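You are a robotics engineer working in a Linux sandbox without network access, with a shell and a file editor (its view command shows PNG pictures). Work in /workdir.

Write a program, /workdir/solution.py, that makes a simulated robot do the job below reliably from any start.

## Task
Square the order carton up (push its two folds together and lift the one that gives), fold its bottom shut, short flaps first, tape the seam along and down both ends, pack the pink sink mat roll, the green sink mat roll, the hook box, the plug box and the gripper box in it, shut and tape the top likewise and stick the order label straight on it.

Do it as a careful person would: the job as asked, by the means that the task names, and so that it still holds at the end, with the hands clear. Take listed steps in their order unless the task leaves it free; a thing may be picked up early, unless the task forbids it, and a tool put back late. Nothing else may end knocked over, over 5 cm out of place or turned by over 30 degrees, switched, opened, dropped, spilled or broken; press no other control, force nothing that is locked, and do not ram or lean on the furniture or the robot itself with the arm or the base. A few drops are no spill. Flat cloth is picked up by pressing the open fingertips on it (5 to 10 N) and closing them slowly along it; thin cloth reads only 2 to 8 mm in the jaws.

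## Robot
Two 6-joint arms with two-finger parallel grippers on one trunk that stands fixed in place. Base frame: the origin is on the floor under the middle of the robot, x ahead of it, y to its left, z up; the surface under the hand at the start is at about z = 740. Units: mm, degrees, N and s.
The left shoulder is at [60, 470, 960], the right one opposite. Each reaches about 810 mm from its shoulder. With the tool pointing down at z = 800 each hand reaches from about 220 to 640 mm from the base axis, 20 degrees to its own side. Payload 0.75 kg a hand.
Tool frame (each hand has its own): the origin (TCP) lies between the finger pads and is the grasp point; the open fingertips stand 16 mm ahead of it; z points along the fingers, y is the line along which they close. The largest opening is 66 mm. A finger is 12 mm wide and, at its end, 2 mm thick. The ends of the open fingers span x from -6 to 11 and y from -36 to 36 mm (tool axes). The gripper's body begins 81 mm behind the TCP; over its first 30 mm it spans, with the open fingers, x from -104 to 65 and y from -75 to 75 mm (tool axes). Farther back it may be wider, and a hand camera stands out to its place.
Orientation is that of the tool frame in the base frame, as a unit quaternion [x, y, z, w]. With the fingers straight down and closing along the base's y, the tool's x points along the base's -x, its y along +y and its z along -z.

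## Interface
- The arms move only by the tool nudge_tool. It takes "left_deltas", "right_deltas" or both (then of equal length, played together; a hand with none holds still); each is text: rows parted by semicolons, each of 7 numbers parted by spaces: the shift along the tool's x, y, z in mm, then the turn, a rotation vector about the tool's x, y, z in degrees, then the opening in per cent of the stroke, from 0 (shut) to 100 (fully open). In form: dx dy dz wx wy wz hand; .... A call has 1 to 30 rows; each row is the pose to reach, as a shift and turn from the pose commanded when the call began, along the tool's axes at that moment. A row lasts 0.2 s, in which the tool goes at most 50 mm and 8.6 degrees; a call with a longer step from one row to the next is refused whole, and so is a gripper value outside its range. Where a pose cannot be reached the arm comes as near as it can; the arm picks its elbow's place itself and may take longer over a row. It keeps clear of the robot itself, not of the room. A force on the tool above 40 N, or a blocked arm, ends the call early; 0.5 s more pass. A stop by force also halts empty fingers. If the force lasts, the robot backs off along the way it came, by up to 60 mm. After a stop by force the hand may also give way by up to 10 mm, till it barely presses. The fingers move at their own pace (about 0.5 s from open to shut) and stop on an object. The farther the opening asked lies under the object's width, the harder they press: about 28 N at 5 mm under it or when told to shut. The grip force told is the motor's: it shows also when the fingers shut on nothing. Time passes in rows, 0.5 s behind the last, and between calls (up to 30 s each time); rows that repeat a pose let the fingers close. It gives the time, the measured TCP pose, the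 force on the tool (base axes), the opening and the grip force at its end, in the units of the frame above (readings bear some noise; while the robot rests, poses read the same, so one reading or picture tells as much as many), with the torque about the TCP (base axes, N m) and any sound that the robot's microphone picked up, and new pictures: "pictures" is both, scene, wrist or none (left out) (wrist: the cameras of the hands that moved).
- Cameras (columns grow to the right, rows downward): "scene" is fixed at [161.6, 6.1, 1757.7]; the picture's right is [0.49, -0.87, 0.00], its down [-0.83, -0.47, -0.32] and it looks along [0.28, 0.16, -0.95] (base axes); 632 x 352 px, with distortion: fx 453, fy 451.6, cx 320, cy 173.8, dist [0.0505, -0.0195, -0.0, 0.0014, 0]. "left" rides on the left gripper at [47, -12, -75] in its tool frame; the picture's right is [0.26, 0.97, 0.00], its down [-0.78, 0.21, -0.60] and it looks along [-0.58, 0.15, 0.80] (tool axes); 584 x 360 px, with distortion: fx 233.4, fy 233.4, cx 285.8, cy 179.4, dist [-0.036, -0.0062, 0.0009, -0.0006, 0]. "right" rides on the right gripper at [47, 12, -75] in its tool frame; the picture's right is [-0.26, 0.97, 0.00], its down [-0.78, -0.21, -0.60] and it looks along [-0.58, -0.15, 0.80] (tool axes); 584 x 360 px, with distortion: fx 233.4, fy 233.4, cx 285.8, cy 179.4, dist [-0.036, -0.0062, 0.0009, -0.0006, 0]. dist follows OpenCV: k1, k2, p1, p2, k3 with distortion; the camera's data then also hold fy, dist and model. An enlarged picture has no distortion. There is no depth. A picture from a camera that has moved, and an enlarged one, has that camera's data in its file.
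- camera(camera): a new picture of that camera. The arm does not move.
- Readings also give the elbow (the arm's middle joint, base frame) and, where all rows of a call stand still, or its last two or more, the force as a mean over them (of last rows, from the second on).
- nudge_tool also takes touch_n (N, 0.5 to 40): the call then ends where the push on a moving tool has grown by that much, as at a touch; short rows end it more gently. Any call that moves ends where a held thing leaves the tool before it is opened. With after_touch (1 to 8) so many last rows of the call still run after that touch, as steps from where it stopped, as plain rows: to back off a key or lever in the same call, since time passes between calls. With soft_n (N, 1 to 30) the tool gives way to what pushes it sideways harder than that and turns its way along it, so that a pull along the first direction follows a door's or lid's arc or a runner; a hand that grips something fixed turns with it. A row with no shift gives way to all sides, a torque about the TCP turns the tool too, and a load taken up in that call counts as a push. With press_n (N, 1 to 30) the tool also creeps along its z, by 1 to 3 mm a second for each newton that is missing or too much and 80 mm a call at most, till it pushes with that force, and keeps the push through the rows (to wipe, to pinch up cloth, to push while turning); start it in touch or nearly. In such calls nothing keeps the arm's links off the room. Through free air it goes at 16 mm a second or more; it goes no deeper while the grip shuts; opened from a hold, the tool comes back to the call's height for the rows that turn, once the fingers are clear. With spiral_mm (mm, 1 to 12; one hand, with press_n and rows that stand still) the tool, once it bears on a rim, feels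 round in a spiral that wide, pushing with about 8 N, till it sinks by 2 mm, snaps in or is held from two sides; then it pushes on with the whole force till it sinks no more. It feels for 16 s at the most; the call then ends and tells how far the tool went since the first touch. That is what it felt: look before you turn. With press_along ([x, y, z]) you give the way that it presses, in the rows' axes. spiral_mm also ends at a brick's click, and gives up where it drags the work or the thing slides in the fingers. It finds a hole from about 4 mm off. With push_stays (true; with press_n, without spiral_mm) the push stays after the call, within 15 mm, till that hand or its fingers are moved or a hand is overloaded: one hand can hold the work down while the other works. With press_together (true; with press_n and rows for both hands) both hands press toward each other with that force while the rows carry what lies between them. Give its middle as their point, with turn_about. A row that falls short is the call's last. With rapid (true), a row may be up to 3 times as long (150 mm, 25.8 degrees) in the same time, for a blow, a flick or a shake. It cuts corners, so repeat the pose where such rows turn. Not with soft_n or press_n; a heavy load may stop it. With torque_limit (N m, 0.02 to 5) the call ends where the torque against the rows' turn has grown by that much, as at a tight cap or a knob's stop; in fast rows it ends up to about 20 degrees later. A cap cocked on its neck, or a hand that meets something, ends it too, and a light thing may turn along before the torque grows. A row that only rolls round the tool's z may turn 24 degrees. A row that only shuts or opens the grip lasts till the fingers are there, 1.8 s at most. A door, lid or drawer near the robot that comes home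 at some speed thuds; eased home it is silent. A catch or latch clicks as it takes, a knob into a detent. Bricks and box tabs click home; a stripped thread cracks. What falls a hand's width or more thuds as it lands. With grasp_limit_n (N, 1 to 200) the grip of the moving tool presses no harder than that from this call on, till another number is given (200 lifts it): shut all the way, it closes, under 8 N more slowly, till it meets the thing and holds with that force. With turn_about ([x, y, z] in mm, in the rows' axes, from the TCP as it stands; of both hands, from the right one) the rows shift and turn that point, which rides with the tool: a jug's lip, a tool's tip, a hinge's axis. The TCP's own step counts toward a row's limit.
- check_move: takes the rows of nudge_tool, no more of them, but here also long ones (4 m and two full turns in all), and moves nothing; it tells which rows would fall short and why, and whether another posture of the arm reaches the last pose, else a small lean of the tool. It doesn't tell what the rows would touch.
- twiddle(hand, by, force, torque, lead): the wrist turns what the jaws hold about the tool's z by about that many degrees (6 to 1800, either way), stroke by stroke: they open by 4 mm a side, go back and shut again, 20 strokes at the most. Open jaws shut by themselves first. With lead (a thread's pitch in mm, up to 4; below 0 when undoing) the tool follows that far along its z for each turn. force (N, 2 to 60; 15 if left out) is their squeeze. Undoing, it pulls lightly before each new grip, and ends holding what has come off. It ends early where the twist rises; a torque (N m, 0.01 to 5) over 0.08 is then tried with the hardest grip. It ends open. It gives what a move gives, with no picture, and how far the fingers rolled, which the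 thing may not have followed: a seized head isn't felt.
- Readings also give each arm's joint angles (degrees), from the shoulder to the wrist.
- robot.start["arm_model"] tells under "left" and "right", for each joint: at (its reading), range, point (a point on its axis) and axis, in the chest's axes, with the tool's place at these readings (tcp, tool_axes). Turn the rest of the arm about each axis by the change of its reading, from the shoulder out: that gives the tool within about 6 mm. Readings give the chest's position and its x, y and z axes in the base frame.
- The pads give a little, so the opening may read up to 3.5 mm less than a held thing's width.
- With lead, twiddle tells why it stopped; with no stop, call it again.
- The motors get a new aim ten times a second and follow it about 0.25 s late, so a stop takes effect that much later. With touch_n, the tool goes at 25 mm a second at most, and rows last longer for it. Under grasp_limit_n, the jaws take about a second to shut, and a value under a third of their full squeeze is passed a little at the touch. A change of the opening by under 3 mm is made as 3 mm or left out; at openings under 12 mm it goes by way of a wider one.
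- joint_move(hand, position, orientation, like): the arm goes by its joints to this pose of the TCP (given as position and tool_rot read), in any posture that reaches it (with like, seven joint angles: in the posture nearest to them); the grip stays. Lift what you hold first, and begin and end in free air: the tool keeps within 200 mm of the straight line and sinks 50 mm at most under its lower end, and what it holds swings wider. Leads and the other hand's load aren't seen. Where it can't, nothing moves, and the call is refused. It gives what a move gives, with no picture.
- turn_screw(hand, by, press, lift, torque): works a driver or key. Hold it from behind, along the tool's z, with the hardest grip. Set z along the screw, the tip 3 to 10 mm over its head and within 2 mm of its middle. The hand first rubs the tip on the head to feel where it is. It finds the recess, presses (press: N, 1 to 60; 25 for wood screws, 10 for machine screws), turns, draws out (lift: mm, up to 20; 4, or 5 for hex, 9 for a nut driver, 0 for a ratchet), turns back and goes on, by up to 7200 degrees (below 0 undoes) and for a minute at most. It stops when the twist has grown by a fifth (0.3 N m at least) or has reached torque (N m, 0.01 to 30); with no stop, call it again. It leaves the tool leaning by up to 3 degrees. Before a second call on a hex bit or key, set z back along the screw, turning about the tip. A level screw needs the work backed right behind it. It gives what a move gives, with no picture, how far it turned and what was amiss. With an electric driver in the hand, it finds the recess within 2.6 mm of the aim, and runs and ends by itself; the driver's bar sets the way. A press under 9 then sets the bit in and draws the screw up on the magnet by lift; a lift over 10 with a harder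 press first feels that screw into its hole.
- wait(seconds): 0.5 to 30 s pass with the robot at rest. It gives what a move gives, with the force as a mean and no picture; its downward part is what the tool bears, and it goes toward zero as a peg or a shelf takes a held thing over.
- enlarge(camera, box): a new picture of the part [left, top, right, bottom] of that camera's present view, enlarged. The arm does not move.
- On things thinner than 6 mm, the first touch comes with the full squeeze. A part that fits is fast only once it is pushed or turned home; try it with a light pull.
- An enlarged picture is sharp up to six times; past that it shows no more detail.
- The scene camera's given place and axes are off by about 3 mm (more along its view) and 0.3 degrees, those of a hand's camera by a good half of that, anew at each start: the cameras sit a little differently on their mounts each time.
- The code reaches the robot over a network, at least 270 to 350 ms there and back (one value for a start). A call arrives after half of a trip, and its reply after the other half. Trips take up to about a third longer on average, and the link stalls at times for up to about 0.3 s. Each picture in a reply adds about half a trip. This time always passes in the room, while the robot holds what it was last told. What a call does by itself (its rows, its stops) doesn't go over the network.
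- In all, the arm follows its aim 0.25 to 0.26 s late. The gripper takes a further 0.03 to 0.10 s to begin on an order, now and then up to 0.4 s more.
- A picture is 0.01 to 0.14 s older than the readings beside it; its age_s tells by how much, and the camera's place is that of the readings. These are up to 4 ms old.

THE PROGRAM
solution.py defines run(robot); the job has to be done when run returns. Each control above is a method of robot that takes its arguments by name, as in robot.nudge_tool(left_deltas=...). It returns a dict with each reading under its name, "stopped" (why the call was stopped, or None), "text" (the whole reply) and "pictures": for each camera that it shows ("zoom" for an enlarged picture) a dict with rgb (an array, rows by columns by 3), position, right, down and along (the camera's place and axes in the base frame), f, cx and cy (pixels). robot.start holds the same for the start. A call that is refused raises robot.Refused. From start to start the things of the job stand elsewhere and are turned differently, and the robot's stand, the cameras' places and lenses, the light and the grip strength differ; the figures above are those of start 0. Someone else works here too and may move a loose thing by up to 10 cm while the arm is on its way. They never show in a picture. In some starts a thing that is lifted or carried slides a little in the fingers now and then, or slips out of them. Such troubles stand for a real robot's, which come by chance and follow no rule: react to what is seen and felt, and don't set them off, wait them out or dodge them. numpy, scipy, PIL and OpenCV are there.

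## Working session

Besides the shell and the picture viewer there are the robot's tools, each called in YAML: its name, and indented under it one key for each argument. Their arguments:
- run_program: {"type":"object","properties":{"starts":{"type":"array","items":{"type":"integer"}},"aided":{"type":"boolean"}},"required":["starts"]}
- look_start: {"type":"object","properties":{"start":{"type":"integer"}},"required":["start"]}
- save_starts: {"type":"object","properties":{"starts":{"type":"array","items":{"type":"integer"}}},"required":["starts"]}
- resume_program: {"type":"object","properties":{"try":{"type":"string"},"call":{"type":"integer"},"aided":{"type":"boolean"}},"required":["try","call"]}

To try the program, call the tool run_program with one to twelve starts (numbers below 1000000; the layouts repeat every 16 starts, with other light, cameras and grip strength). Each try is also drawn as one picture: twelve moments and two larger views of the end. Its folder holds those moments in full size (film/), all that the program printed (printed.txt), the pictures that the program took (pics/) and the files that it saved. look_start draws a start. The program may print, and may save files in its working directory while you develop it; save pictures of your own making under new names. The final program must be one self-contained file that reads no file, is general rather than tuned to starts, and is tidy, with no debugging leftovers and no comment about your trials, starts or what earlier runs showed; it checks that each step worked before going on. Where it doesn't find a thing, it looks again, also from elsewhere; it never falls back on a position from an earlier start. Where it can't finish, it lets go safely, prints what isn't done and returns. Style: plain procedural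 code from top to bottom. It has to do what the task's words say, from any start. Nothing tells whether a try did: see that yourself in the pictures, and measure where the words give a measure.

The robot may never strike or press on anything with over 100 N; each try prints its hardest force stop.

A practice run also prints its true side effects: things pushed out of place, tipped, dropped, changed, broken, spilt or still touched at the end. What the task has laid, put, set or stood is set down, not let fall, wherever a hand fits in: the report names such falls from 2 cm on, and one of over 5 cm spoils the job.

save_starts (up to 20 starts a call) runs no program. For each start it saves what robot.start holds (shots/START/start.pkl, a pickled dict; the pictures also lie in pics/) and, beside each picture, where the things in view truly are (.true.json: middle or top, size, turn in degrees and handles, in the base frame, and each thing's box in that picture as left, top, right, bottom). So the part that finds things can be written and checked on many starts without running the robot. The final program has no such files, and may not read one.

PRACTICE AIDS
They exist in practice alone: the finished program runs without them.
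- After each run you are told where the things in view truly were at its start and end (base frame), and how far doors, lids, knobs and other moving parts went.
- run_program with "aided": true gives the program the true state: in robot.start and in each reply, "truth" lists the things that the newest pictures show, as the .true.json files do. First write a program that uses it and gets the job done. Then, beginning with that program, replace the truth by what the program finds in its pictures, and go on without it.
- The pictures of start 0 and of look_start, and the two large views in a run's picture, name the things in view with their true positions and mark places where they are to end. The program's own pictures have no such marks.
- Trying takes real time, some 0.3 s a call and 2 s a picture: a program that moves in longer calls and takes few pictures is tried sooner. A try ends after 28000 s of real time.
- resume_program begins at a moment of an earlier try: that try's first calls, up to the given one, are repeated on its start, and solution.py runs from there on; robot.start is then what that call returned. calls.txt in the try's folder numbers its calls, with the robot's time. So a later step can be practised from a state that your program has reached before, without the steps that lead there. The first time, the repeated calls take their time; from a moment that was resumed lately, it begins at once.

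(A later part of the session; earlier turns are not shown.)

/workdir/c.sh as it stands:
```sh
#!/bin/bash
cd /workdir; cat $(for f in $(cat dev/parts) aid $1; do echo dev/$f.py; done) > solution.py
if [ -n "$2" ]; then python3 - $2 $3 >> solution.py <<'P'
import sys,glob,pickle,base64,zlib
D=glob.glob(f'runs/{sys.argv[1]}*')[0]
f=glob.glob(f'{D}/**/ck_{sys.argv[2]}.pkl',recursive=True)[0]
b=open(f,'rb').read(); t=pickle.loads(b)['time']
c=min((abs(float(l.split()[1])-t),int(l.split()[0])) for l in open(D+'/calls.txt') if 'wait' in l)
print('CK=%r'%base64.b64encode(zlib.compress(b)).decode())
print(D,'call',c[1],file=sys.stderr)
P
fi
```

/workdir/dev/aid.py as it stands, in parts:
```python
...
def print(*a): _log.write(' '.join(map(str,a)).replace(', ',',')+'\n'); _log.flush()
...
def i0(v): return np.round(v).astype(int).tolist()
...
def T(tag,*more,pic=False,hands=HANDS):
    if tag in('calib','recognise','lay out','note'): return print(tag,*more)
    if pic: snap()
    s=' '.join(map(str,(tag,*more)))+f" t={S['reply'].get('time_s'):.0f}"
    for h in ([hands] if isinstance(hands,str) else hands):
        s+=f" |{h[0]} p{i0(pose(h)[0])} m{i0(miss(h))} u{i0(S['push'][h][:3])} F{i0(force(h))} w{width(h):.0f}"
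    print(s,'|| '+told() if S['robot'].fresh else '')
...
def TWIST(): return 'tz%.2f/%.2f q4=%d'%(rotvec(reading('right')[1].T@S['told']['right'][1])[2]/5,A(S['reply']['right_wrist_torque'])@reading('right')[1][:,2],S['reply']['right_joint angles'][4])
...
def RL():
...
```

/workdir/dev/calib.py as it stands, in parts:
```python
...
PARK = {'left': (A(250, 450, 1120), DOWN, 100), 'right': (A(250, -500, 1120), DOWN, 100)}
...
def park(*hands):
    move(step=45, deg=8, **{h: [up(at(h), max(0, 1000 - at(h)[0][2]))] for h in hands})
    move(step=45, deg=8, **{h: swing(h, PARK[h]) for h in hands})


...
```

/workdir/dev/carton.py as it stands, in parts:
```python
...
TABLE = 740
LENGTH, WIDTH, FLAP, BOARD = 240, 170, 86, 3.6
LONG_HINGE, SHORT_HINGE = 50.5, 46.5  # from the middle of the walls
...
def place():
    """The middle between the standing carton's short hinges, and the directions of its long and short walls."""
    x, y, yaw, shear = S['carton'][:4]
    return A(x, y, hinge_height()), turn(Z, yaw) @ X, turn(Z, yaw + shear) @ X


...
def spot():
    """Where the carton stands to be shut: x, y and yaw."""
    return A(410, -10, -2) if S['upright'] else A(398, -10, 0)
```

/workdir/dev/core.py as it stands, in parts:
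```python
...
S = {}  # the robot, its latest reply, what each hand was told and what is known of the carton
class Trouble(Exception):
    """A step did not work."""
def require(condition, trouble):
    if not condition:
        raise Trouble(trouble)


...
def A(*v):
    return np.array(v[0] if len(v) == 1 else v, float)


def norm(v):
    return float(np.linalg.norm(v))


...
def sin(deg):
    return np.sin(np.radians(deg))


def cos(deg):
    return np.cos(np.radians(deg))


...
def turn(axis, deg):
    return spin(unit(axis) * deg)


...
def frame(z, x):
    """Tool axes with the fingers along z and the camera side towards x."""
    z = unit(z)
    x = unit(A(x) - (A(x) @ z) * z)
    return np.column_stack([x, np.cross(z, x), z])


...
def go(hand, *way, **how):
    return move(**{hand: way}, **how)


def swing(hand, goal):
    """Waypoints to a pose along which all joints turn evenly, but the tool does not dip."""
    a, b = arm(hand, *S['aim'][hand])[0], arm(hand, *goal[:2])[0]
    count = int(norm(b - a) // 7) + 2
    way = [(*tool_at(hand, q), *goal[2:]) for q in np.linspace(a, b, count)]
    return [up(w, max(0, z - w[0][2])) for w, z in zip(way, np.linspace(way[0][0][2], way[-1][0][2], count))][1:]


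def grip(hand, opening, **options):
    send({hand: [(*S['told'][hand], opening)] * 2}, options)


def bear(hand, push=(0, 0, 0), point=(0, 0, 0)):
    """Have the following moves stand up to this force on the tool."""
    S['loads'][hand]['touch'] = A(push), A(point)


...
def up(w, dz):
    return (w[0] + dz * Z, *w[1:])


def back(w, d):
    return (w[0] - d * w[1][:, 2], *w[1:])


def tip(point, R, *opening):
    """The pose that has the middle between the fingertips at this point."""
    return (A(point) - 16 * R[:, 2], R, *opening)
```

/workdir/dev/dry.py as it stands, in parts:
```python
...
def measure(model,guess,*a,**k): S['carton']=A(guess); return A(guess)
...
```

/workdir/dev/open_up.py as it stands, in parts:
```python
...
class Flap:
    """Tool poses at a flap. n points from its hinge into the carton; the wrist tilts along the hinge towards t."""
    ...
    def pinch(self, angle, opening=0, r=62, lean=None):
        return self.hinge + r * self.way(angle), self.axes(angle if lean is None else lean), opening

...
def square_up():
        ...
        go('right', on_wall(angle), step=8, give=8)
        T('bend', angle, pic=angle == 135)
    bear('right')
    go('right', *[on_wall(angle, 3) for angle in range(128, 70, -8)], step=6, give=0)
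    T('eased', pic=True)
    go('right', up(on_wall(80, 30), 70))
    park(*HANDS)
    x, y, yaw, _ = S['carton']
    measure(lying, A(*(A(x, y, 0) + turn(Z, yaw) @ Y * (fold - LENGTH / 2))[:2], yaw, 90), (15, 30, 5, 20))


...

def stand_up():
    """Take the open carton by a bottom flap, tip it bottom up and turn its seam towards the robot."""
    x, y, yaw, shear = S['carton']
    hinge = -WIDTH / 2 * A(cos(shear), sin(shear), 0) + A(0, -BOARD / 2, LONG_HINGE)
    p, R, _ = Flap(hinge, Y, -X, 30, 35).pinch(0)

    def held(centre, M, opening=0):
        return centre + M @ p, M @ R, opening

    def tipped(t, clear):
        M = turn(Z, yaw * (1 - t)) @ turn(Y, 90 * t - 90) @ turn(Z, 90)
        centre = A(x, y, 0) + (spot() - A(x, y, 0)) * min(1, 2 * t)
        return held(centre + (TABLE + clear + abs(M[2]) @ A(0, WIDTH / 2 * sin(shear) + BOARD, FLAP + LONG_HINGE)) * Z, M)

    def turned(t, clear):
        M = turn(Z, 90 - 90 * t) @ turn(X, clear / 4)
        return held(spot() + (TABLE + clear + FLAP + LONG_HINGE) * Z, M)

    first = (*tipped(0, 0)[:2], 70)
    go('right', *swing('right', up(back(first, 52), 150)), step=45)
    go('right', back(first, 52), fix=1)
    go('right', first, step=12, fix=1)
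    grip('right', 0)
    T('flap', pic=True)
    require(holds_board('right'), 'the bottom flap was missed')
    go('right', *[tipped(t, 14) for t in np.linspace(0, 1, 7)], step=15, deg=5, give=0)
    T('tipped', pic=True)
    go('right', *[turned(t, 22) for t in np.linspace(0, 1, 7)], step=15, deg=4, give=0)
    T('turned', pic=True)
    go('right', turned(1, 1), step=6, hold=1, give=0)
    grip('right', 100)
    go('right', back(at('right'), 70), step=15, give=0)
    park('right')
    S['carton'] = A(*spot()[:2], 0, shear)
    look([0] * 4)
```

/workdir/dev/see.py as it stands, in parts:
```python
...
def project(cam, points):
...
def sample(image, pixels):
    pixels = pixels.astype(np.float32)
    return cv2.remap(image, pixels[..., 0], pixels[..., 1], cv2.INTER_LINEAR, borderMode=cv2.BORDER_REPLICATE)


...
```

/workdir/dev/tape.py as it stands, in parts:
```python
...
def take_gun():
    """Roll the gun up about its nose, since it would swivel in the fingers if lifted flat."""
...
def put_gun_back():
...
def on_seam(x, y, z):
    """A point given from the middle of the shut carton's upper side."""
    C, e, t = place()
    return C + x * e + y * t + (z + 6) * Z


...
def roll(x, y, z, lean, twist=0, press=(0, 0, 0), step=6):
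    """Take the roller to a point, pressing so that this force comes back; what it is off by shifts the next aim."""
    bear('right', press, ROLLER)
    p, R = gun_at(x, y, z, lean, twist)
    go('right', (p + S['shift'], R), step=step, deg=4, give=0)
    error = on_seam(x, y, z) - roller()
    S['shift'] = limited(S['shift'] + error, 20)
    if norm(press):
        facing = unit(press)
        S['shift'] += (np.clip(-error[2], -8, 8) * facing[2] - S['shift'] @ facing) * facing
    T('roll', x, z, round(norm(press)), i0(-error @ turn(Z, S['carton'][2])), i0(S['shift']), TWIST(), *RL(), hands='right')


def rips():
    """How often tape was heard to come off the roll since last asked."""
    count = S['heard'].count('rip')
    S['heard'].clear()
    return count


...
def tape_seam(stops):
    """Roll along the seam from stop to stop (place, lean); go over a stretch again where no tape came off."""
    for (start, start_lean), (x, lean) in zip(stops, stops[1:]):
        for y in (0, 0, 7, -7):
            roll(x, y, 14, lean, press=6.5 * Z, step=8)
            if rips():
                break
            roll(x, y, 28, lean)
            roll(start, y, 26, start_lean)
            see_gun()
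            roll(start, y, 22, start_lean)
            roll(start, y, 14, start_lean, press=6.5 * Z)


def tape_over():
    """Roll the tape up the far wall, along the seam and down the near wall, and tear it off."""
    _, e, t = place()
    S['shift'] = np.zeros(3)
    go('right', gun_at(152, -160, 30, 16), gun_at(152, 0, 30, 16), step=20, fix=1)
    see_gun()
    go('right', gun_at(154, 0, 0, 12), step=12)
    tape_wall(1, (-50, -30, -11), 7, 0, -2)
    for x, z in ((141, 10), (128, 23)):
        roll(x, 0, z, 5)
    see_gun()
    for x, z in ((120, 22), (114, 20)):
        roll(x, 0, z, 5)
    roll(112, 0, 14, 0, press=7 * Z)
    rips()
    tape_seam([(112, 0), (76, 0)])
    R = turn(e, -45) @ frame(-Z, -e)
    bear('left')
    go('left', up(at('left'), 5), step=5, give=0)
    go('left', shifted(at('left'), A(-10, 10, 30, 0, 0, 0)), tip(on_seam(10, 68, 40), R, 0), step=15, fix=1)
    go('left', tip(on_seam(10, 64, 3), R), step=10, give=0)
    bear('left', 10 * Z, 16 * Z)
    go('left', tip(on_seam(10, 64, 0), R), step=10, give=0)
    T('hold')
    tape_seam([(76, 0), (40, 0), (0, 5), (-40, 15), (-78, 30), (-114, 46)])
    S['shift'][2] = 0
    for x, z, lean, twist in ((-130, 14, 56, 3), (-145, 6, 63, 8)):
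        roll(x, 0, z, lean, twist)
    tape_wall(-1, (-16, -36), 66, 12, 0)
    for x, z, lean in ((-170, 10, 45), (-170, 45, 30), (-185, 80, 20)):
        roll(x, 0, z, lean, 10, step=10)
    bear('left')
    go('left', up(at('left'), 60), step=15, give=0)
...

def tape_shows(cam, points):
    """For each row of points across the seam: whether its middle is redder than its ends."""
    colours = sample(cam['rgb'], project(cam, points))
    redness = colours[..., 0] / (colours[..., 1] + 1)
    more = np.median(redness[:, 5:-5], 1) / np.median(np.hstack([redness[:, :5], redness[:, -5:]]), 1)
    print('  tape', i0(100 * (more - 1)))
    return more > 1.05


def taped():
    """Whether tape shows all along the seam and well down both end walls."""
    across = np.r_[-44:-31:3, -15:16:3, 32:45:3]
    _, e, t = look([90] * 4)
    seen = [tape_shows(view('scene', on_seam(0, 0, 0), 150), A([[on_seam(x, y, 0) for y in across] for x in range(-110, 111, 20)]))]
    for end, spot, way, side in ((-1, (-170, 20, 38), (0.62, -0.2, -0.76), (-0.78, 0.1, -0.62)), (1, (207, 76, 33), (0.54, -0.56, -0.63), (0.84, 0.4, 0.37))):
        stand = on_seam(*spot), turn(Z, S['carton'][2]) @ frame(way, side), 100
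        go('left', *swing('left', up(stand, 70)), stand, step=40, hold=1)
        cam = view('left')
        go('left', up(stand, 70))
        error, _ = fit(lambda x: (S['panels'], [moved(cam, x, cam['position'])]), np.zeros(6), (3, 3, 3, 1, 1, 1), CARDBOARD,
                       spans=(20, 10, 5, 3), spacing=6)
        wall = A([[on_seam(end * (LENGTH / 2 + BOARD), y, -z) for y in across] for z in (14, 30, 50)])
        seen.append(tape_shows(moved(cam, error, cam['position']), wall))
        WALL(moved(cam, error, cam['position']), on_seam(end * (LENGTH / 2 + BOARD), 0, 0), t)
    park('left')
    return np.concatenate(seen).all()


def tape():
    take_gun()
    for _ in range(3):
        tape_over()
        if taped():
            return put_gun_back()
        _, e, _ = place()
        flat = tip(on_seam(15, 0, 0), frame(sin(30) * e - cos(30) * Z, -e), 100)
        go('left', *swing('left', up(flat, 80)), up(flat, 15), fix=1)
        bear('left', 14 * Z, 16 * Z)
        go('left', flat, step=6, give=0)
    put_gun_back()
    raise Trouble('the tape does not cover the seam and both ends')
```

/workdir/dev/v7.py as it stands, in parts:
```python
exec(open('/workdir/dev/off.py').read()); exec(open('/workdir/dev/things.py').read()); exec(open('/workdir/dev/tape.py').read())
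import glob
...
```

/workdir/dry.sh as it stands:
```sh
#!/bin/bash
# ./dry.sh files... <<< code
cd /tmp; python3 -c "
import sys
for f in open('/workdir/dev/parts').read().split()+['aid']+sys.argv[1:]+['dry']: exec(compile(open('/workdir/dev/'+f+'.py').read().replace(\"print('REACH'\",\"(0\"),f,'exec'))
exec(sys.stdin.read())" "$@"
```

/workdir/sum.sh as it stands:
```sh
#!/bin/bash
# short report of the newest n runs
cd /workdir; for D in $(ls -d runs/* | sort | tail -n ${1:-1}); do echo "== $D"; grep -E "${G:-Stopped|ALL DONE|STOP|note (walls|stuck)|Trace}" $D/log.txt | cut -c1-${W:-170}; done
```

View /workdir/pics/m.png

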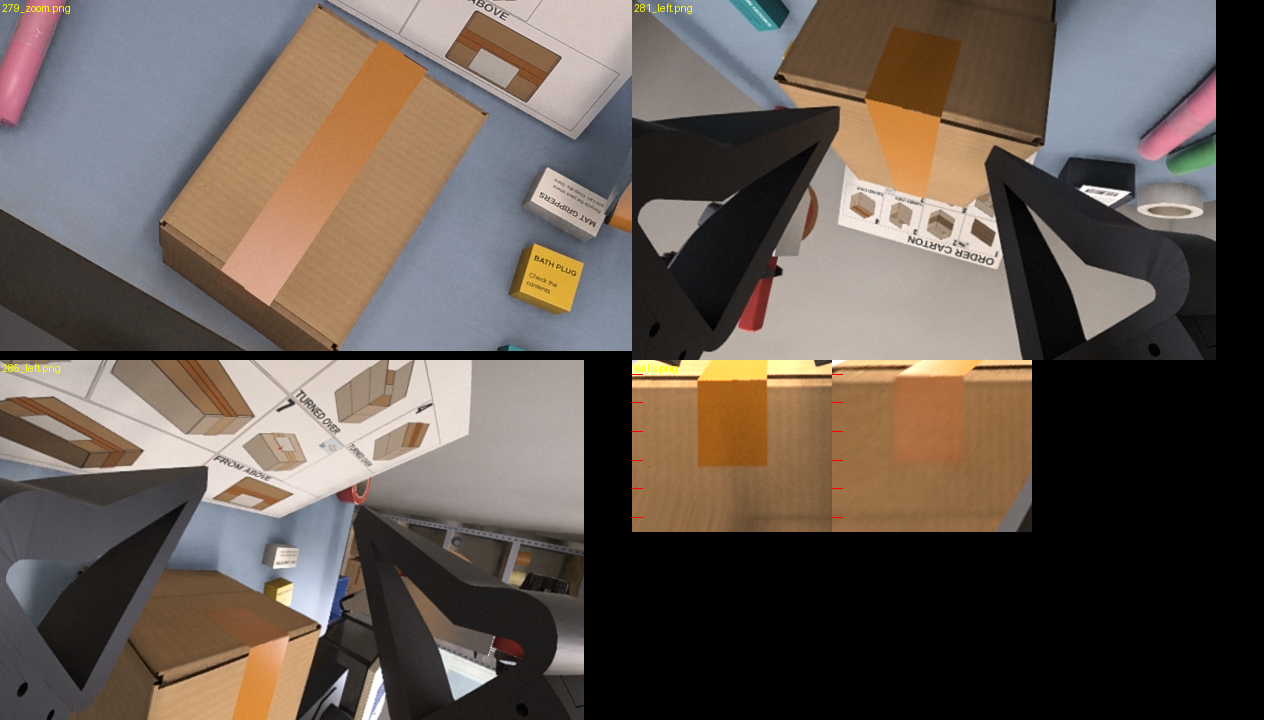

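```bash
cd /workdir; python3 - <<'E'
s=open('dev/tape.py').read()
s=s.replace("""TWIST(), *RL(), hands='right')
""","""TWIST(), *RL(), hands='right')
    return norm(error)
""")
s=s.replace("""            roll(x, y, 14, lean, press=6.5 * Z, step=8)
            if rips():
                break
""","""            if roll(x, y, 14, lean, press=6.5 * Z, step=8) < 22 and rips():
                break
""")
s=s.replace("""            roll(start, y, 14, start_lean, press=6.5 * Z)

""","""            roll(start, y, 14, start_lean, press=6.5 * Z)
            rips()
        else:
            raise Trouble('the tape does not take on the seam')

""")
s=s.replace("""    for x, z in ((120, 22), (114, 20)):
        roll(x, 0, z, 5)
    roll(112, 0, 14, 0, press=7 * Z)
    rips()
    tape_seam([(112, 0), (76, 0)])""","""    for x, z in ((114, 23), (105, 21)):
        roll(x, 0, z, 2)
    roll(104, 0, 14, 2, press=7 * Z)
    rips()
    tape_seam([(104, 2), (72, 0)])""")
s=s.replace("tape_seam([(76, 0), (40, 0)","tape_seam([(72, 0), (36, 0)")
old=s[s.index("def tape_shows"):s.index("def taped")]
s=s.replace(old,'''def tape_shows(cam, points):
    """For each row of points across the seam: whether its middle is redder than its ends, or glares."""
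    colours = sample(cam['rgb'], project(cam, points))
    board = np.median(np.hstack([colours[:, :5], colours[:, -5:]]), 1)
    more = (np.median(colours[:, 5:-5], 1) - board) / board[:, :1]
    print('  tape', i0(100 * (more[:, 0] - more[:, 1])), i0(100 * more.min(1)))
    return (more[:, 0] - more[:, 1] > 0.04) | (more.min(1) > 0.08)


''')
old=s[s.index("def tape():"):]
s=s.replace(old,'''def tape():
    for _ in range(3):
        take_gun()
        tape_over()
        put_gun_back()
        if taped():
            return
        _, e, _ = place()
        flat = tip(on_seam(15, 0, 0), frame(sin(30) * e - cos(30) * Z, -e), 100)
        go('left', *swing('left', up(flat, 80)), up(flat, 15), fix=1)
        bear('left', 14 * Z, 16 * Z)
        go('left', flat, step=6, give=0)
    raise Trouble('the tape does not cover the seam and both ends')
''')
open('dev/tape.py','w').write(s)

s=open('dev/open_up.py').read()
old=s[s.index("def stand_up"):s.index("    go('right', *[tipped(t, 14)")]
new='''def stand_up():
    """Take the open carton by a bottom flap, tip it bottom up and turn its seam towards the robot."""
    def held(centre, M, opening=0):
        hinge = -WIDTH / 2 * A(cos(shear), sin(shear), 0) + A(0, -BOARD / 2, LONG_HINGE)
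        p, R, _ = Flap(hinge, Y, -X, 30, 35).pinch(0)
        return centre + M @ p, M @ R, opening

    def tipped(t, clear):
        M = turn(Z, yaw * (1 - t)) @ turn(Y, 90 * t - 90) @ turn(Z, 90)
        centre = A(x, y, 0) + (spot() - A(x, y, 0)) * min(1, 2 * t)
        return held(centre + (TABLE + clear + abs(M[2]) @ A(0, WIDTH / 2 * sin(shear) + BOARD, FLAP + LONG_HINGE)) * Z, M)

    def turned(t, clear):
        M = turn(Z, 90 - 90 * t) @ turn(X, clear / 4)
        return held(spot() + (TABLE + clear + FLAP + LONG_HINGE) * Z, M)

    for _ in range(4):
        x, y, yaw, shear = measure(lying, S['carton'], (25, 30, 6, 20))
        first = (*tipped(0, 0)[:2], 85)
        go('right', *swing('right', up(back(first, 75), 150)), step=45)
        go('right', back(first, 75), fix=1)
        go('right', first, step=12, fix=1)
        grip('right', 0)
        T('flap', pic=True)
        if holds_board('right'):
            break
        grip('right', 85)
        go('right', back(first, 75), up(back(first, 75), 150), step=15, give=0)
        park('right')
    else:
        raise Trouble('the bottom flap was missed')
'''
s=s.replace(old,new)
s=s.replace("""    measure(lying, A(*(A(x, y, 0) + turn(Z, yaw) @ Y * (fold - LENGTH / 2))[:2], yaw, 90), (15, 30, 5, 20))
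""","""    shear = measure(lying, A(*(A(x, y, 0) + turn(Z, yaw) @ Y * (fold - LENGTH / 2))[:2], yaw, 90), (15, 30, 5, 20))[3]
    require(abs(shear - 90) < 25, 'the carton does not stay open')
""")
open('dev/open_up.py','w').write(s)
E
cat > /tmp/d10.py <<'E'
S['upright']=False
for cx,cy in ((445,130),(445,90),(430,150)):
    S['carton']=A(cx,cy,0,94)
    dry(PARK['left'],PARK['right'],ang=None,more=STUFF); DRY['lim']=15
    def holds_board(h): return True
    def look(*a): pass
    stand_up(); print()
E
./dry.sh < /tmp/d10.py | cut -c1-120; grep -h "look lying" runs/076_*/log.txt | cut -c1-110
```

```text
stand_up:185 r:434[114,102,39]
stand_up:186 r:428[125,66,60] r.rail-plat=6
stand_up:187 r:476[128,65,59] r.rail-plat=6
stand_up:188 r:476[128,58,55]
stand_up:197 r:571[127,71,59]
stand_up:199 r:590[34,80,76]
stand_up:201 r:464[35,61,76]
stand_up:202 r:464[35,61,76]
stand_up:203 r:476[35,71,76]
park:15 r:476[34,71,75]
park:16 r:473[32,104,70]

stand_up:185 r:414[117,102,43]
stand_up:186 r:389[128,69,65] r.rail-plat=6
stand_up:187 r:438[132,68,65] r.rail-plat=6
stand_up:188 r:438[132,61,62]
stand_up:197 r:571[131,71,60]
stand_up:199 r:590[34,80,76]
stand_up:201 r:464[35,61,76]
stand_up:202 r:464[35,61,76]
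stand_up:203 r:476[35,71,76]
park:15 r:476[34,71,75]
park:16 r:473[32,104,70]

stand_up:185 r:452[111,102,35]
stand_up:186 r:446[122,66,57] r.rail-plat=6
stand_up:187 r:493[124,65,56] r.rail-plat=6
stand_up:188 r:493[124,57,52]
stand_up:197 r:571[124,71,59]
stand_up:199 r:590[34,80,76]
stand_up:201 r:464[35,61,76]
stand_up:202 r:464[35,61,76]
stand_up:203 r:476[35,71,76]
park:15 r:476[34,71,75]
park:16 r:473[32,104,70]

  look lying [434,37,0,2] -> [433.7,37.2,0.1,2.0] [] [[111,111]] ||  in[395,120,828],-90
  look lying [434,-8,0,90] -> [431.9,-19.1,2.4,87.1] [] [[103,132]] ||  in[394,-19,828],-88
  look lying [433,5,-5,2] -> [433.0,5.6,-4.7,2.0] [] [[152,152]] ||  in[393,97,828],-95
  look lying [445,21,0,2] -> [447.0,19.2,0.2,2.0] [] [[152,153]] ||  in[399,107,828],-90
  look lying [447,-8,0,90] -> [440.7,-9.9,1.2,85.3] [] [[109,133]] ||  in[394,-2,828],-88
  look lying [443,39,-9,2] -> [443.0,39.4,-9.1,2.0] [] [[158,205]] ||  in[412,128,828],-99
  look lying [445,44,0,2] -> [446.4,45.3,-0.4,2.0] [] [[137,202]] ||  in[402,128,828],-90
  look lying [446,-8,0,90] -> [437.0,-15.2,1.1,86.9] [] [[79,153]] ||  in[392,-16,828],-89
  look lying [410,31,5,2] -> [409.6,31.4,5.4,2.0] [] [[147,153]] ||  in[356,105,828],-85
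  look lying [445,44,0,2] -> [441.2,41.4,0.8,2.0] [] [[117,117]] ||  in[395,119,828],-90
  look lying [442,-8,1,90] -> [441.2,-19.1,3.2,88.0] [] [[126,146]] ||  in[394,-25,828],-87
```

```bash
cd /workdir; python3 - <<'E'
s=open('dev/open_up.py').read()
s=s.replace("""        go('right', *swing('right', up(back(first, 75), 150)), step=45)
        go('right', back(first, 75), fix=1)
        go('right', first, step=12, fix=1)
""","""        before = up(back(first, 75), 12)
        go('right', *swing('right', up(before, 140)), step=45)
        go('right', before, fix=1)
        go('right', first, step=12, fix=1)
""").replace("go('right', back(first, 75), up(back(first, 75), 150), step=15, give=0)","go('right', before, up(before, 140), step=15, give=0)")
open('dev/open_up.py','w').write(s)
E
sed -i 's/((445,130),(445,90),(430,150))/((440,-15),(432,-19))/' /tmp/d10.py; ./dry.sh < /tmp/d10.py | cut -c1-120 | grep -E '=|!!|SH'; ./c.sh full
```

```text
stand_up:188 r:336[140,76,76] r.rail-plat=15
stand_up:188 r:330[139,77,76] r.rail-plat=13
```

run_program:
  starts: [0,5,10,11]
  aided: true

```text
start 0: the program ran to its end; ended at 1098 s after 625 calls; force stops 1, the hardest at 40 N; side effects: none; picture: runs/082_start0/film.png
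truly, at the start (base frame, mm): sink mat roll middle [434.0, 317.0, 760.0], turned -169.0 degrees; order carton inside top [395.0, 120.0, 828.0], turned -90.0 degrees; sink mat roll middle [459.0, 410.0, 760.0], turned 176.0 degrees; hook box middle [349.0, -274.0, 757.0], turned 10.0 degrees; plug box middle [463.0, -256.0, 757.0], turned -83.0 degrees; gripper box middle [543.0, -245.0, 755.0], turned 88.0 degrees; order label middle [657.0, 324.0, 815.0], turned -77.0 degrees; order carton left bottom flap middle [350.0, 155.0, 749.0], turned to 0.0 degrees (shut 90.0, open 0.0); order carton back bottom flap middle [346.0, -50.0, 752.0], turned to 0.0 degrees (shut 90.0, open 0.0); order carton left wall middle [440.0, 155.0, 749.0], turned to 2.0 degrees (shut 90.0, open 0.0); order carton front bottom flap middle [346.0, 120.0, 742.0], turned to 0.0 degrees (shut 90.0, open 0.0); order carton back wall middle [440.0, -50.0, 752.0], turned to 178.0 degrees (shut 90.0, open 0.0); order carton left top flap middle [530.0, 155.0, 749.0], turned to 0.0 degrees (shut 90.0, open 0.0); order carton front top flap middle [534.0, 120.0, 742.0], turned to 0.0 degrees (shut 90.0, open 0.0); order carton back top flap middle [534.0, -50.0, 752.0], turned to 0.0 degrees (shut 90.0, open 0.0); stock tape roll middle [430.0, 530.0, 764.0], turned -90.0 degrees
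truly, at the end (base frame, mm): order carton middle [384.0, 91.0, 792.0], turned -1.0 degrees; sink mat roll middle [388.0, -56.0, 768.0], turned -179.0 degrees; order carton inside top [383.0, 4.0, 748.0], turned -1.0 degrees; sink mat roll middle [381.0, 68.0, 768.0], turned 179.0 degrees; hook box middle [449.0, 6.0, 765.0], turned 179.0 degrees; plug box middle [382.0, 7.0, 761.0], turned -90.0 degrees; gripper box middle [543.0, -245.0, 755.0], turned 88.0 degrees; order label middle [657.0, 324.0, 815.0], turned -77.0 degrees; red tape gun middle [471.0, -398.0, 769.0], turned -1.0 degrees; order carton back top flap middle [384.0, -95.0, 884.0], turned to -16.5 degrees (shut 90.0, open 0.0); order carton back wall middle [384.0, -83.0, 792.0], turned to 90.6 degrees (shut 90.0, open 0.0); door lever middle [139.0, 672.0, 1021.0], turned to -0.0 degrees (shut 0.0, open 40.0); order carton right top flap middle [506.0, 3.0, 882.0], turned to 0.5 degrees (shut 90.0, open 0.0); order carton right wall middle [506.0, 3.0, 792.0], turned to 89.4 degrees (shut 90.0, open 0.0); leaflet middle [720.0, -24.0, 873.0], turned -93.0 degrees; order carton back bottom flap middle [384.0, -39.0, 742.0], turned to 90.1 degrees (shut 90.0, open 0.0)
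truly, parts that move: order carton left bottom flap turns from 90 (shut) to 0 (open) degrees: 0 at the start, 0 to 126.8 on the way, 89.8 at the end; order carton back bottom flap turns from 90 (shut) to 0 (open) degrees: 0 at the start, -108 to 90.3 on the way, 90.1 at the end; order carton left wall turns from 90 (shut) to 0 (open) degrees: 2 at the start, 2 to 135 on the way, 89.4 at the end; order carton front bottom flap turns from 90 (shut) to 0 (open) degrees: 0 at the start, -104.5 to 90.3 on the way, 90.1 at the end; order carton back wall turns from 90 (shut) to 0 (open) degrees: 178 at the start, 45 to 178 on the way, 90.6 at the end; order carton left top flap turns from 90 (shut) to 0 (open) degrees: 0 at the start, 0 to 0 on the way, 0 at the end; order carton front top flap turns from 90 (shut) to 0 (open) degrees: 0 at the start, -20.2 to 4.2 on the way, -16.9 at the end; order carton back top flap turns from 90 (shut) to 0 (open) degrees: 0 at the start, -19.6 to 1.3 on the way, -16.5 at the end

start 5: the program ran to its end; ended at 719 s after 378 calls; force stops 0; side effects: none; picture: runs/082_start5/film.png
truly, at the start (base frame, mm): sink mat roll middle [510.0, 293.0, 760.0], turned -5.0 degrees; order carton inside top [356.0, 105.0, 828.0], turned -85.0 degrees; sink mat roll middle [503.0, 373.0, 760.0], turned 5.0 degrees; hook box middle [347.0, -226.0, 757.0], turned 8.0 degrees; plug box middle [450.0, -229.0, 757.0], turned 22.0 degrees; gripper box middle [541.0, -266.0, 755.0], turned 25.0 degrees; order label middle [687.0, 328.0, 815.0], turned -90.0 degrees; order carton back bottom flap middle [321.0, -68.0, 752.0], turned to 0.0 degrees (shut 90.0, open 0.0); order carton back wall middle [415.0, -60.0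, 752.0], turned to 178.0 degrees (shut 90.0, open 0.0); order carton left wall middle [398.0, 144.0, 749.0], turned to 2.0 degrees (shut 90.0, open 0.0); order carton left bottom flap middle [308.0, 136.0, 749.0], turned to 0.0 degrees (shut 90.0, open 0.0); order carton front bottom flap middle [307.0, 101.0, 742.0], turned to 0.0 degrees (shut 90.0, open 0.0); order carton left top flap middle [487.0, 151.0, 749.0], turned to 0.0 degrees (shut 90.0, open 0.0); order carton back top flap middle [508.0, -53.0, 752.0], turned to 0.0 degrees (shut 90.0, open 0.0); order carton front top flap middle [494.0, 117.0, 742.0], turned to 0.0 degrees (shut 90.0, open 0.0); stock tape roll middle [430.0, 530.0, 764.0], turned -90.0 degrees
truly, at the end (base frame, mm): order carton middle [372.0, 83.0, 792.0], turned 0.0 degrees; sink mat roll middle [510.0, 293.0, 760.0], turned -5.0 degrees; order carton inside top [372.0, -3.0, 748.0], turned 0.0 degrees; sink mat roll middle [503.0, 373.0, 760.0], turned 5.0 degrees; hook box middle [344.0, -227.0, 757.0], turned 8.0 degrees; plug box middle [449.0, -230.0, 757.0], turned 22.0 degrees; gripper box middle [541.0, -266.0, 755.0], turned 25.0 degrees; order label middle [687.0, 328.0, 815.0], turned -90.0 degrees; door lever middle [139.0, 672.0, 1021.0], turned to -0.0 degrees (shut 0.0, open 40.0); stock tape roll middle [430.0, 530.0, 764.0], turned -90.0 degrees; order carton front top flap middle [372.0, 97.0, 884.0], turned to -17.8 degrees (shut 90.0, open 0.0)
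truly, parts that move: order carton back bottom flap turns from 90 (shut) to 0 (open) degrees: 0 at the start, -106.5 to 90.3 on the way, 90.1 at the end; order carton back wall turns from 90 (shut) to 0 (open) degrees: 178 at the start, 45 to 178 on the way, 90.2 at the end; order carton left wall turns from 90 (shut) to 0 (open) degrees: 2 at the start, 2 to 135 on the way, 89.8 at the end; order carton left bottom flap turns from 90 (shut) to 0 (open) degrees: 0 at the start, 0 to 124.6 on the way, 89.9 at the end; order carton front bottom flap turns from 90 (shut) to 0 (open) degrees: 0 at the start, -107.8 to 90.3 on the way, 90.1 at the end; order carton left top flap turns from 90 (shut) to 0 (open) degrees: 0 at the start, 0 to 0 on the way, -0 at the end; order carton back top flap turns from 90 (shut) to 0 (open) degrees: 0 at the start, -19.9 to 1.4 on the way, -17.1 at the end; order carton front top flap turns from 90 (shut) to 0 (open) degrees: 0 at the start, -21.2 to 2.2 on the way, -17.8 at the end

start 10: the program ran to its end; ended at 568 s after 318 calls; force stops 0; side effects: order carton back bottom is still touched; order carton front bottom is still touched; order gun is still touched; order gun does not stay where it was left; picture: runs/082_start10/film.png
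truly, at the start (base frame, mm): order carton middle [437.0, 93.0, 742.0], turned -95.0 degrees; sink mat roll middle [448.0, 290.0, 760.0], turned -10.0 degrees; order carton inside top [393.0, 97.0, 828.0], turned -95.0 degrees; sink mat roll middle [461.0, 385.0, 760.0], turned 14.0 degrees; hook box middle [349.0, -243.0, 757.0], turned -4.0 degrees; plug box middle [450.0, -241.0, 757.0], turned -7.0 degrees; gripper box middle [528.0, -228.0, 755.0], turned 0.0 degrees; order label middle [642.0, 360.0, 815.0], turned -96.0 degrees; order carton left bottom flap middle [350.0, 135.0, 749.0], turned to 0.0 degrees (shut 90.0, open 0.0); order carton left wall middle [440.0, 128.0, 749.0], turned to 2.0 degrees (shut 90.0, open 0.0); order carton back bottom flap middle [330.0, -69.0, 752.0], turned to 0.0 degrees (shut 90.0, open 0.0); order carton front bottom flap middle [344.0, 100.0, 742.0], turned to 0.0 degrees (shut 90.0, open 0.0); order carton back wall middle [424.0, -76.0, 752.0], turned to 178.0 degrees (shut 90.0, open 0.0); order carton left top flap middle [530.0, 121.0, 749.0], turned to 0.0 degrees (shut 90.0, open 0.0); stock tape roll middle [430.0, 530.0, 764.0], turned -90.0 degrees; order carton front top flap middle [531.0, 86.0, 742.0], turned to 0.0 degrees (shut 90.0, open 0.0)
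truly, at the end (base frame, mm): order carton middle [404.0, 76.0, 876.0], turned 176.0 degrees; sink mat roll middle [448.0, 290.0, 760.0], turned -10.0 degrees; order carton inside top [399.0, -10.0, 921.0], turned 176.0 degrees; sink mat roll middle [461.0, 385.0, 760.0], turned 14.0 degrees; hook box middle [349.0, -243.0, 757.0], turned -4.0 degrees; plug box middle [450.0, -241.0, 757.0], turned -7.0 degrees; gripper box middle [533.0, -228.0, 755.0], turned 0.0 degrees; order label middle [642.0, 360.0, 815.0], turned -96.0 degrees; order carton back bottom flap middle [394.0, -54.0, 927.0], turned to 90.3 degrees (shut 90.0, open 0.0); order carton front bottom flap middle [402.0, 33.0, 927.0], turned to 90.3 degrees (shut 90.0, open 0.0); order carton left bottom flap middle [476.0, -15.0, 923.0], turned to 90.0 degrees (shut 90.0, open 0.0); order carton right bottom flap middle [319.0, -6.0, 923.0], turned to 90.0 degrees (shut 90.0, open 0.0); order carton back wall middle [391.0, -97.0, 876.0], turned to 90.9 degrees (shut 90.0, open 0.0); red tape gun middle [562.0, -12.0, 1040.0], turned 49.0 degrees; order carton left wall middle [519.0, -18.0, 876.0], turned to 89.1 degrees (shut 90.0, open 0.0); order carton right wall middle [276.0, -3.0, 876.0], turned to 89.1 degrees (shut 90.0, open 0.0)
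truly, parts that move: order carton left bottom flap turns from 90 (shut) to 0 (open) degrees: 0 at the start, 0 to 124.9 on the way, 90 at the end; order carton left wall turns from 90 (shut) to 0 (open) degrees: 2 at the start, 2 to 135 on the way, 89.1 at the end; order carton back bottom flap turns from 90 (shut) to 0 (open) degrees: 0 at the start, -105.8 to 90.3 on the way, 90.3 at the end; order carton front bottom flap turns from 90 (shut) to 0 (open) degrees: 0 at the start, -109.2 to 90.3 on the way, 90.3 at the end; order carton back wall turns from 90 (shut) to 0 (open) degrees: 178 at the start, 45 to 178 on the way, 90.9 at the end; order carton left top flap turns from 90 (shut) to 0 (open) degrees: 0 at the start, 0 to 0 on the way, -0 at the end; order carton front top flap turns from 90 (shut) to 0 (open) degrees: 0 at the start, 0 to 4.2 on the way, 4.2 at the end; door lever turns from 0 (shut) to 40 (open) degrees: -0 at the start, -0 to -0 on the way, -0 at the end

start 11: the program ran to its end; ended at 1112 s after 602 calls; force stops 0; side effects: none; picture: runs/082_start11/film.png
truly, at the start (base frame, mm): sink mat roll middle [519.0, 307.0, 760.0], turned -176.0 degrees; order carton inside top [412.0, 128.0, 828.0], turned -99.0 degrees; sink mat roll middle [452.0, 393.0, 760.0], turned -2.0 degrees; hook box middle [375.0, -235.0, 757.0], turned -18.0 degrees; plug box middle [500.0, -243.0, 757.0], turned 11.0 degrees; gripper box middle [581.0, -220.0, 755.0], turned -1.0 degrees; order label middle [717.0, 344.0, 815.0], turned -72.0 degrees; order carton back bottom flap middle [337.0, -33.0, 752.0], turned to 0.0 degrees (shut 90.0, open 0.0); order carton back wall middle [430.0, -47.0, 752.0], turned to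 178.0 degrees (shut 90.0, open 0.0); order carton back top flap middle [522.0, -62.0, 752.0], turned to 0.0 degrees (shut 90.0, open 0.0); order carton left bottom flap middle [373.0, 169.0, 749.0], turned to 0.0 degrees (shut 90.0, open 0.0); order carton front bottom flap middle [363.0, 135.0, 742.0], turned to 0.0 degrees (shut 90.0, open 0.0); order carton left wall middle [462.0, 155.0, 749.0], turned to 2.0 degrees (shut 90.0, open 0.0); order carton left top flap middle [550.0, 141.0, 749.0], turned to 0.0 degrees (shut 90.0, open 0.0); order carton front top flap middle [549.0, 106.0, 742.0], turned to 0.0 degrees (shut 90.0, open 0.0); red tape gun middle [536.0, -372.0, 769.0], turned 5.0 degrees
truly, at the end (base frame, mm): order carton middle [380.0, 89.0, 792.0], turned 0.0 degrees; sink mat roll middle [386.0, -61.0, 768.0], turned -180.0 degrees; order carton inside top [380.0, 2.0, 748.0], turned 0.0 degrees; sink mat roll middle [380.0, 54.0, 767.0], turned 1.0 degrees; hook box middle [447.0, 1.0, 765.0], turned -1.0 degrees; plug box middle [375.0, 0.0, 761.0], turned 0.0 degrees; gripper box middle [519.0, -213.0, 755.0], turned -1.0 degrees; order label middle [717.0, 344.0, 815.0], turned -72.0 degrees; order carton back top flap middle [382.0, -97.0, 884.0], turned to -16.9 degrees (shut 90.0, open 0.0); red tape gun middle [533.0, -374.0, 769.0], turned 2.0 degrees; order carton right top flap middle [503.0, 3.0, 882.0], turned to 0.2 degrees (shut 90.0, open 0.0); order carton back wall middle [382.0, -85.0, 792.0], turned to 90.7 degrees (shut 90.0, open 0.0); order carton right wall middle [503.0, 2.0, 792.0], turned to 89.3 degrees (shut 90.0, open 0.0); door lever middle [189.0, 672.0, 1021.0], turned to -0.0 degrees (shut 0.0, open 40.0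); order carton right bottom flap middle [460.0, 2.0, 745.0], turned to 89.8 degrees (shut 90.0, open 0.0); order carton back bottom flap middle [382.0, -42.0, 742.0], turned to 90.0 degrees (shut 90.0, open 0.0)
truly, parts that move: order carton back bottom flap turns from 90 (shut) to 0 (open) degrees: 0 at the start, -110.1 to 90.3 on the way, 90 at the end; order carton back wall turns from 90 (shut) to 0 (open) degrees: 178 at the start, 45 to 178 on the way, 90.7 at the end; order carton back top flap turns from 90 (shut) to 0 (open) degrees: 0 at the start, -20.2 to 2.8 on the way, -16.9 at the end; order carton left bottom flap turns from 90 (shut) to 0 (open) degrees: 0 at the start, 0 to 124.4 on the way, 89.8 at the end; order carton front bottom flap turns from 90 (shut) to 0 (open) degrees: 0 at the start, -106 to 90.3 on the way, 90 at the end; order carton left wall turns from 90 (shut) to 0 (open) degrees: 2 at the start, 2 to 135 on the way, 89.3 at the end; order carton left top flap turns from 90 (shut) to 0 (open) degrees: 0 at the start, 0 to 0 on the way, 0 at the end; order carton front top flap turns from 90 (shut) to 0 (open) degrees: 0 at the start, -20 to 6.9 on the way, -17.9 at the end
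```

```bash
cd /workdir; ./sum.sh 4; for s in 0 11; do echo == $s; tail -n 14 runs/082_start$s/log.txt | cut -c1-170; done
```

```text
== runs/082_start0
STOP stopped in row 3 (left hand): the force on the tool passed its limit at 40 N (the readings are from after the stop); the commanded pose is now the measured one
STOP stopped in row 3 (left hand): the force on the tool passed its limit at 40 N (the readings are from after the stop); the commanded pose is now the measured one
Stopped,as the gripper box could not be made out from close by. Not done: pack the goods; shut and tape the top; stick the label on.
== runs/082_start10
Stopped,as the tape does not take on the seam. Not done: shut and tape the bottom; turn it over; pack the goods; shut and tape the top; stick the label on.
== runs/082_start11
Stopped,as the gripper box could not be made out from close by. Not done: pack the goods; shut and tape the top; stick the label on.
== runs/082_start5
Stopped,as the pink sink mat roll could not be made out from close by. Not done: pack the goods; shut and tape the top; stick the label on.
== 0
recognise gripper box right [536.6,-244.6,88.4] 30.0 51.0
note hover 45 [[543,-245,755]]
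recognise gripper box right [536.8,-244.6,88.4] 50.0 62.0
recognise gripper box right [537.1,-244.5,88.4] 49.0 62.0
note hover 120 [[543,-245,755]]
recognise gripper box right [536.7,-244.5,88.5] 31.0 51.0
note hover 45 [[543,-245,755]]
recognise gripper box right [536.8,-244.4,88.4] 53.0 62.0
recognise gripper box right [537.0,-244.6,88.5] 50.0 62.0
note hover 120 [[543,-245,755]]
recognise gripper box right [536.7,-244.4,88.4] 30.0 51.0
note hover 45 [[543,-245,755]]
recognise gripper box right [536.9,-244.6,88.4] 50.0 62.0
Stopped,as the gripper box could not be made out from close by. Not done: pack the goods; shut and tape the top; stick the label on.
== 11
recognise gripper box right [579.2,-220.7,-0.7] 0.0 44.0
note hover 45 [[519,-213,755]]
recognise gripper box right [518.3,-213.8,-1.8] 46.0 62.0
recognise gripper box right [518.3,-212.7,-1.6] 66.0 66.0
note hover 120 [[519,-213,755]]
recognise gripper box right [518.4,-212.7,-1.3] 22.0 41.0
note hover 45 [[519,-213,755]]
recognise gripper box right [518.4,-212.7,-1.7] 62.0 62.0
recognise gripper box right [518.2,-212.5,-1.7] 62.0 62.0
note hover 120 [[519,-213,755]]
recognise gripper box right [518.3,-212.5,-1.5] 30.0 51.0
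note hover 45 [[519,-213,755]]
recognise gripper box right [518.4,-212.7,-1.6] 68.0 68.0
Stopped,as the gripper box could not be made out from close by. Not done: pack the goods; shut and tape the top; stick the label on.
```

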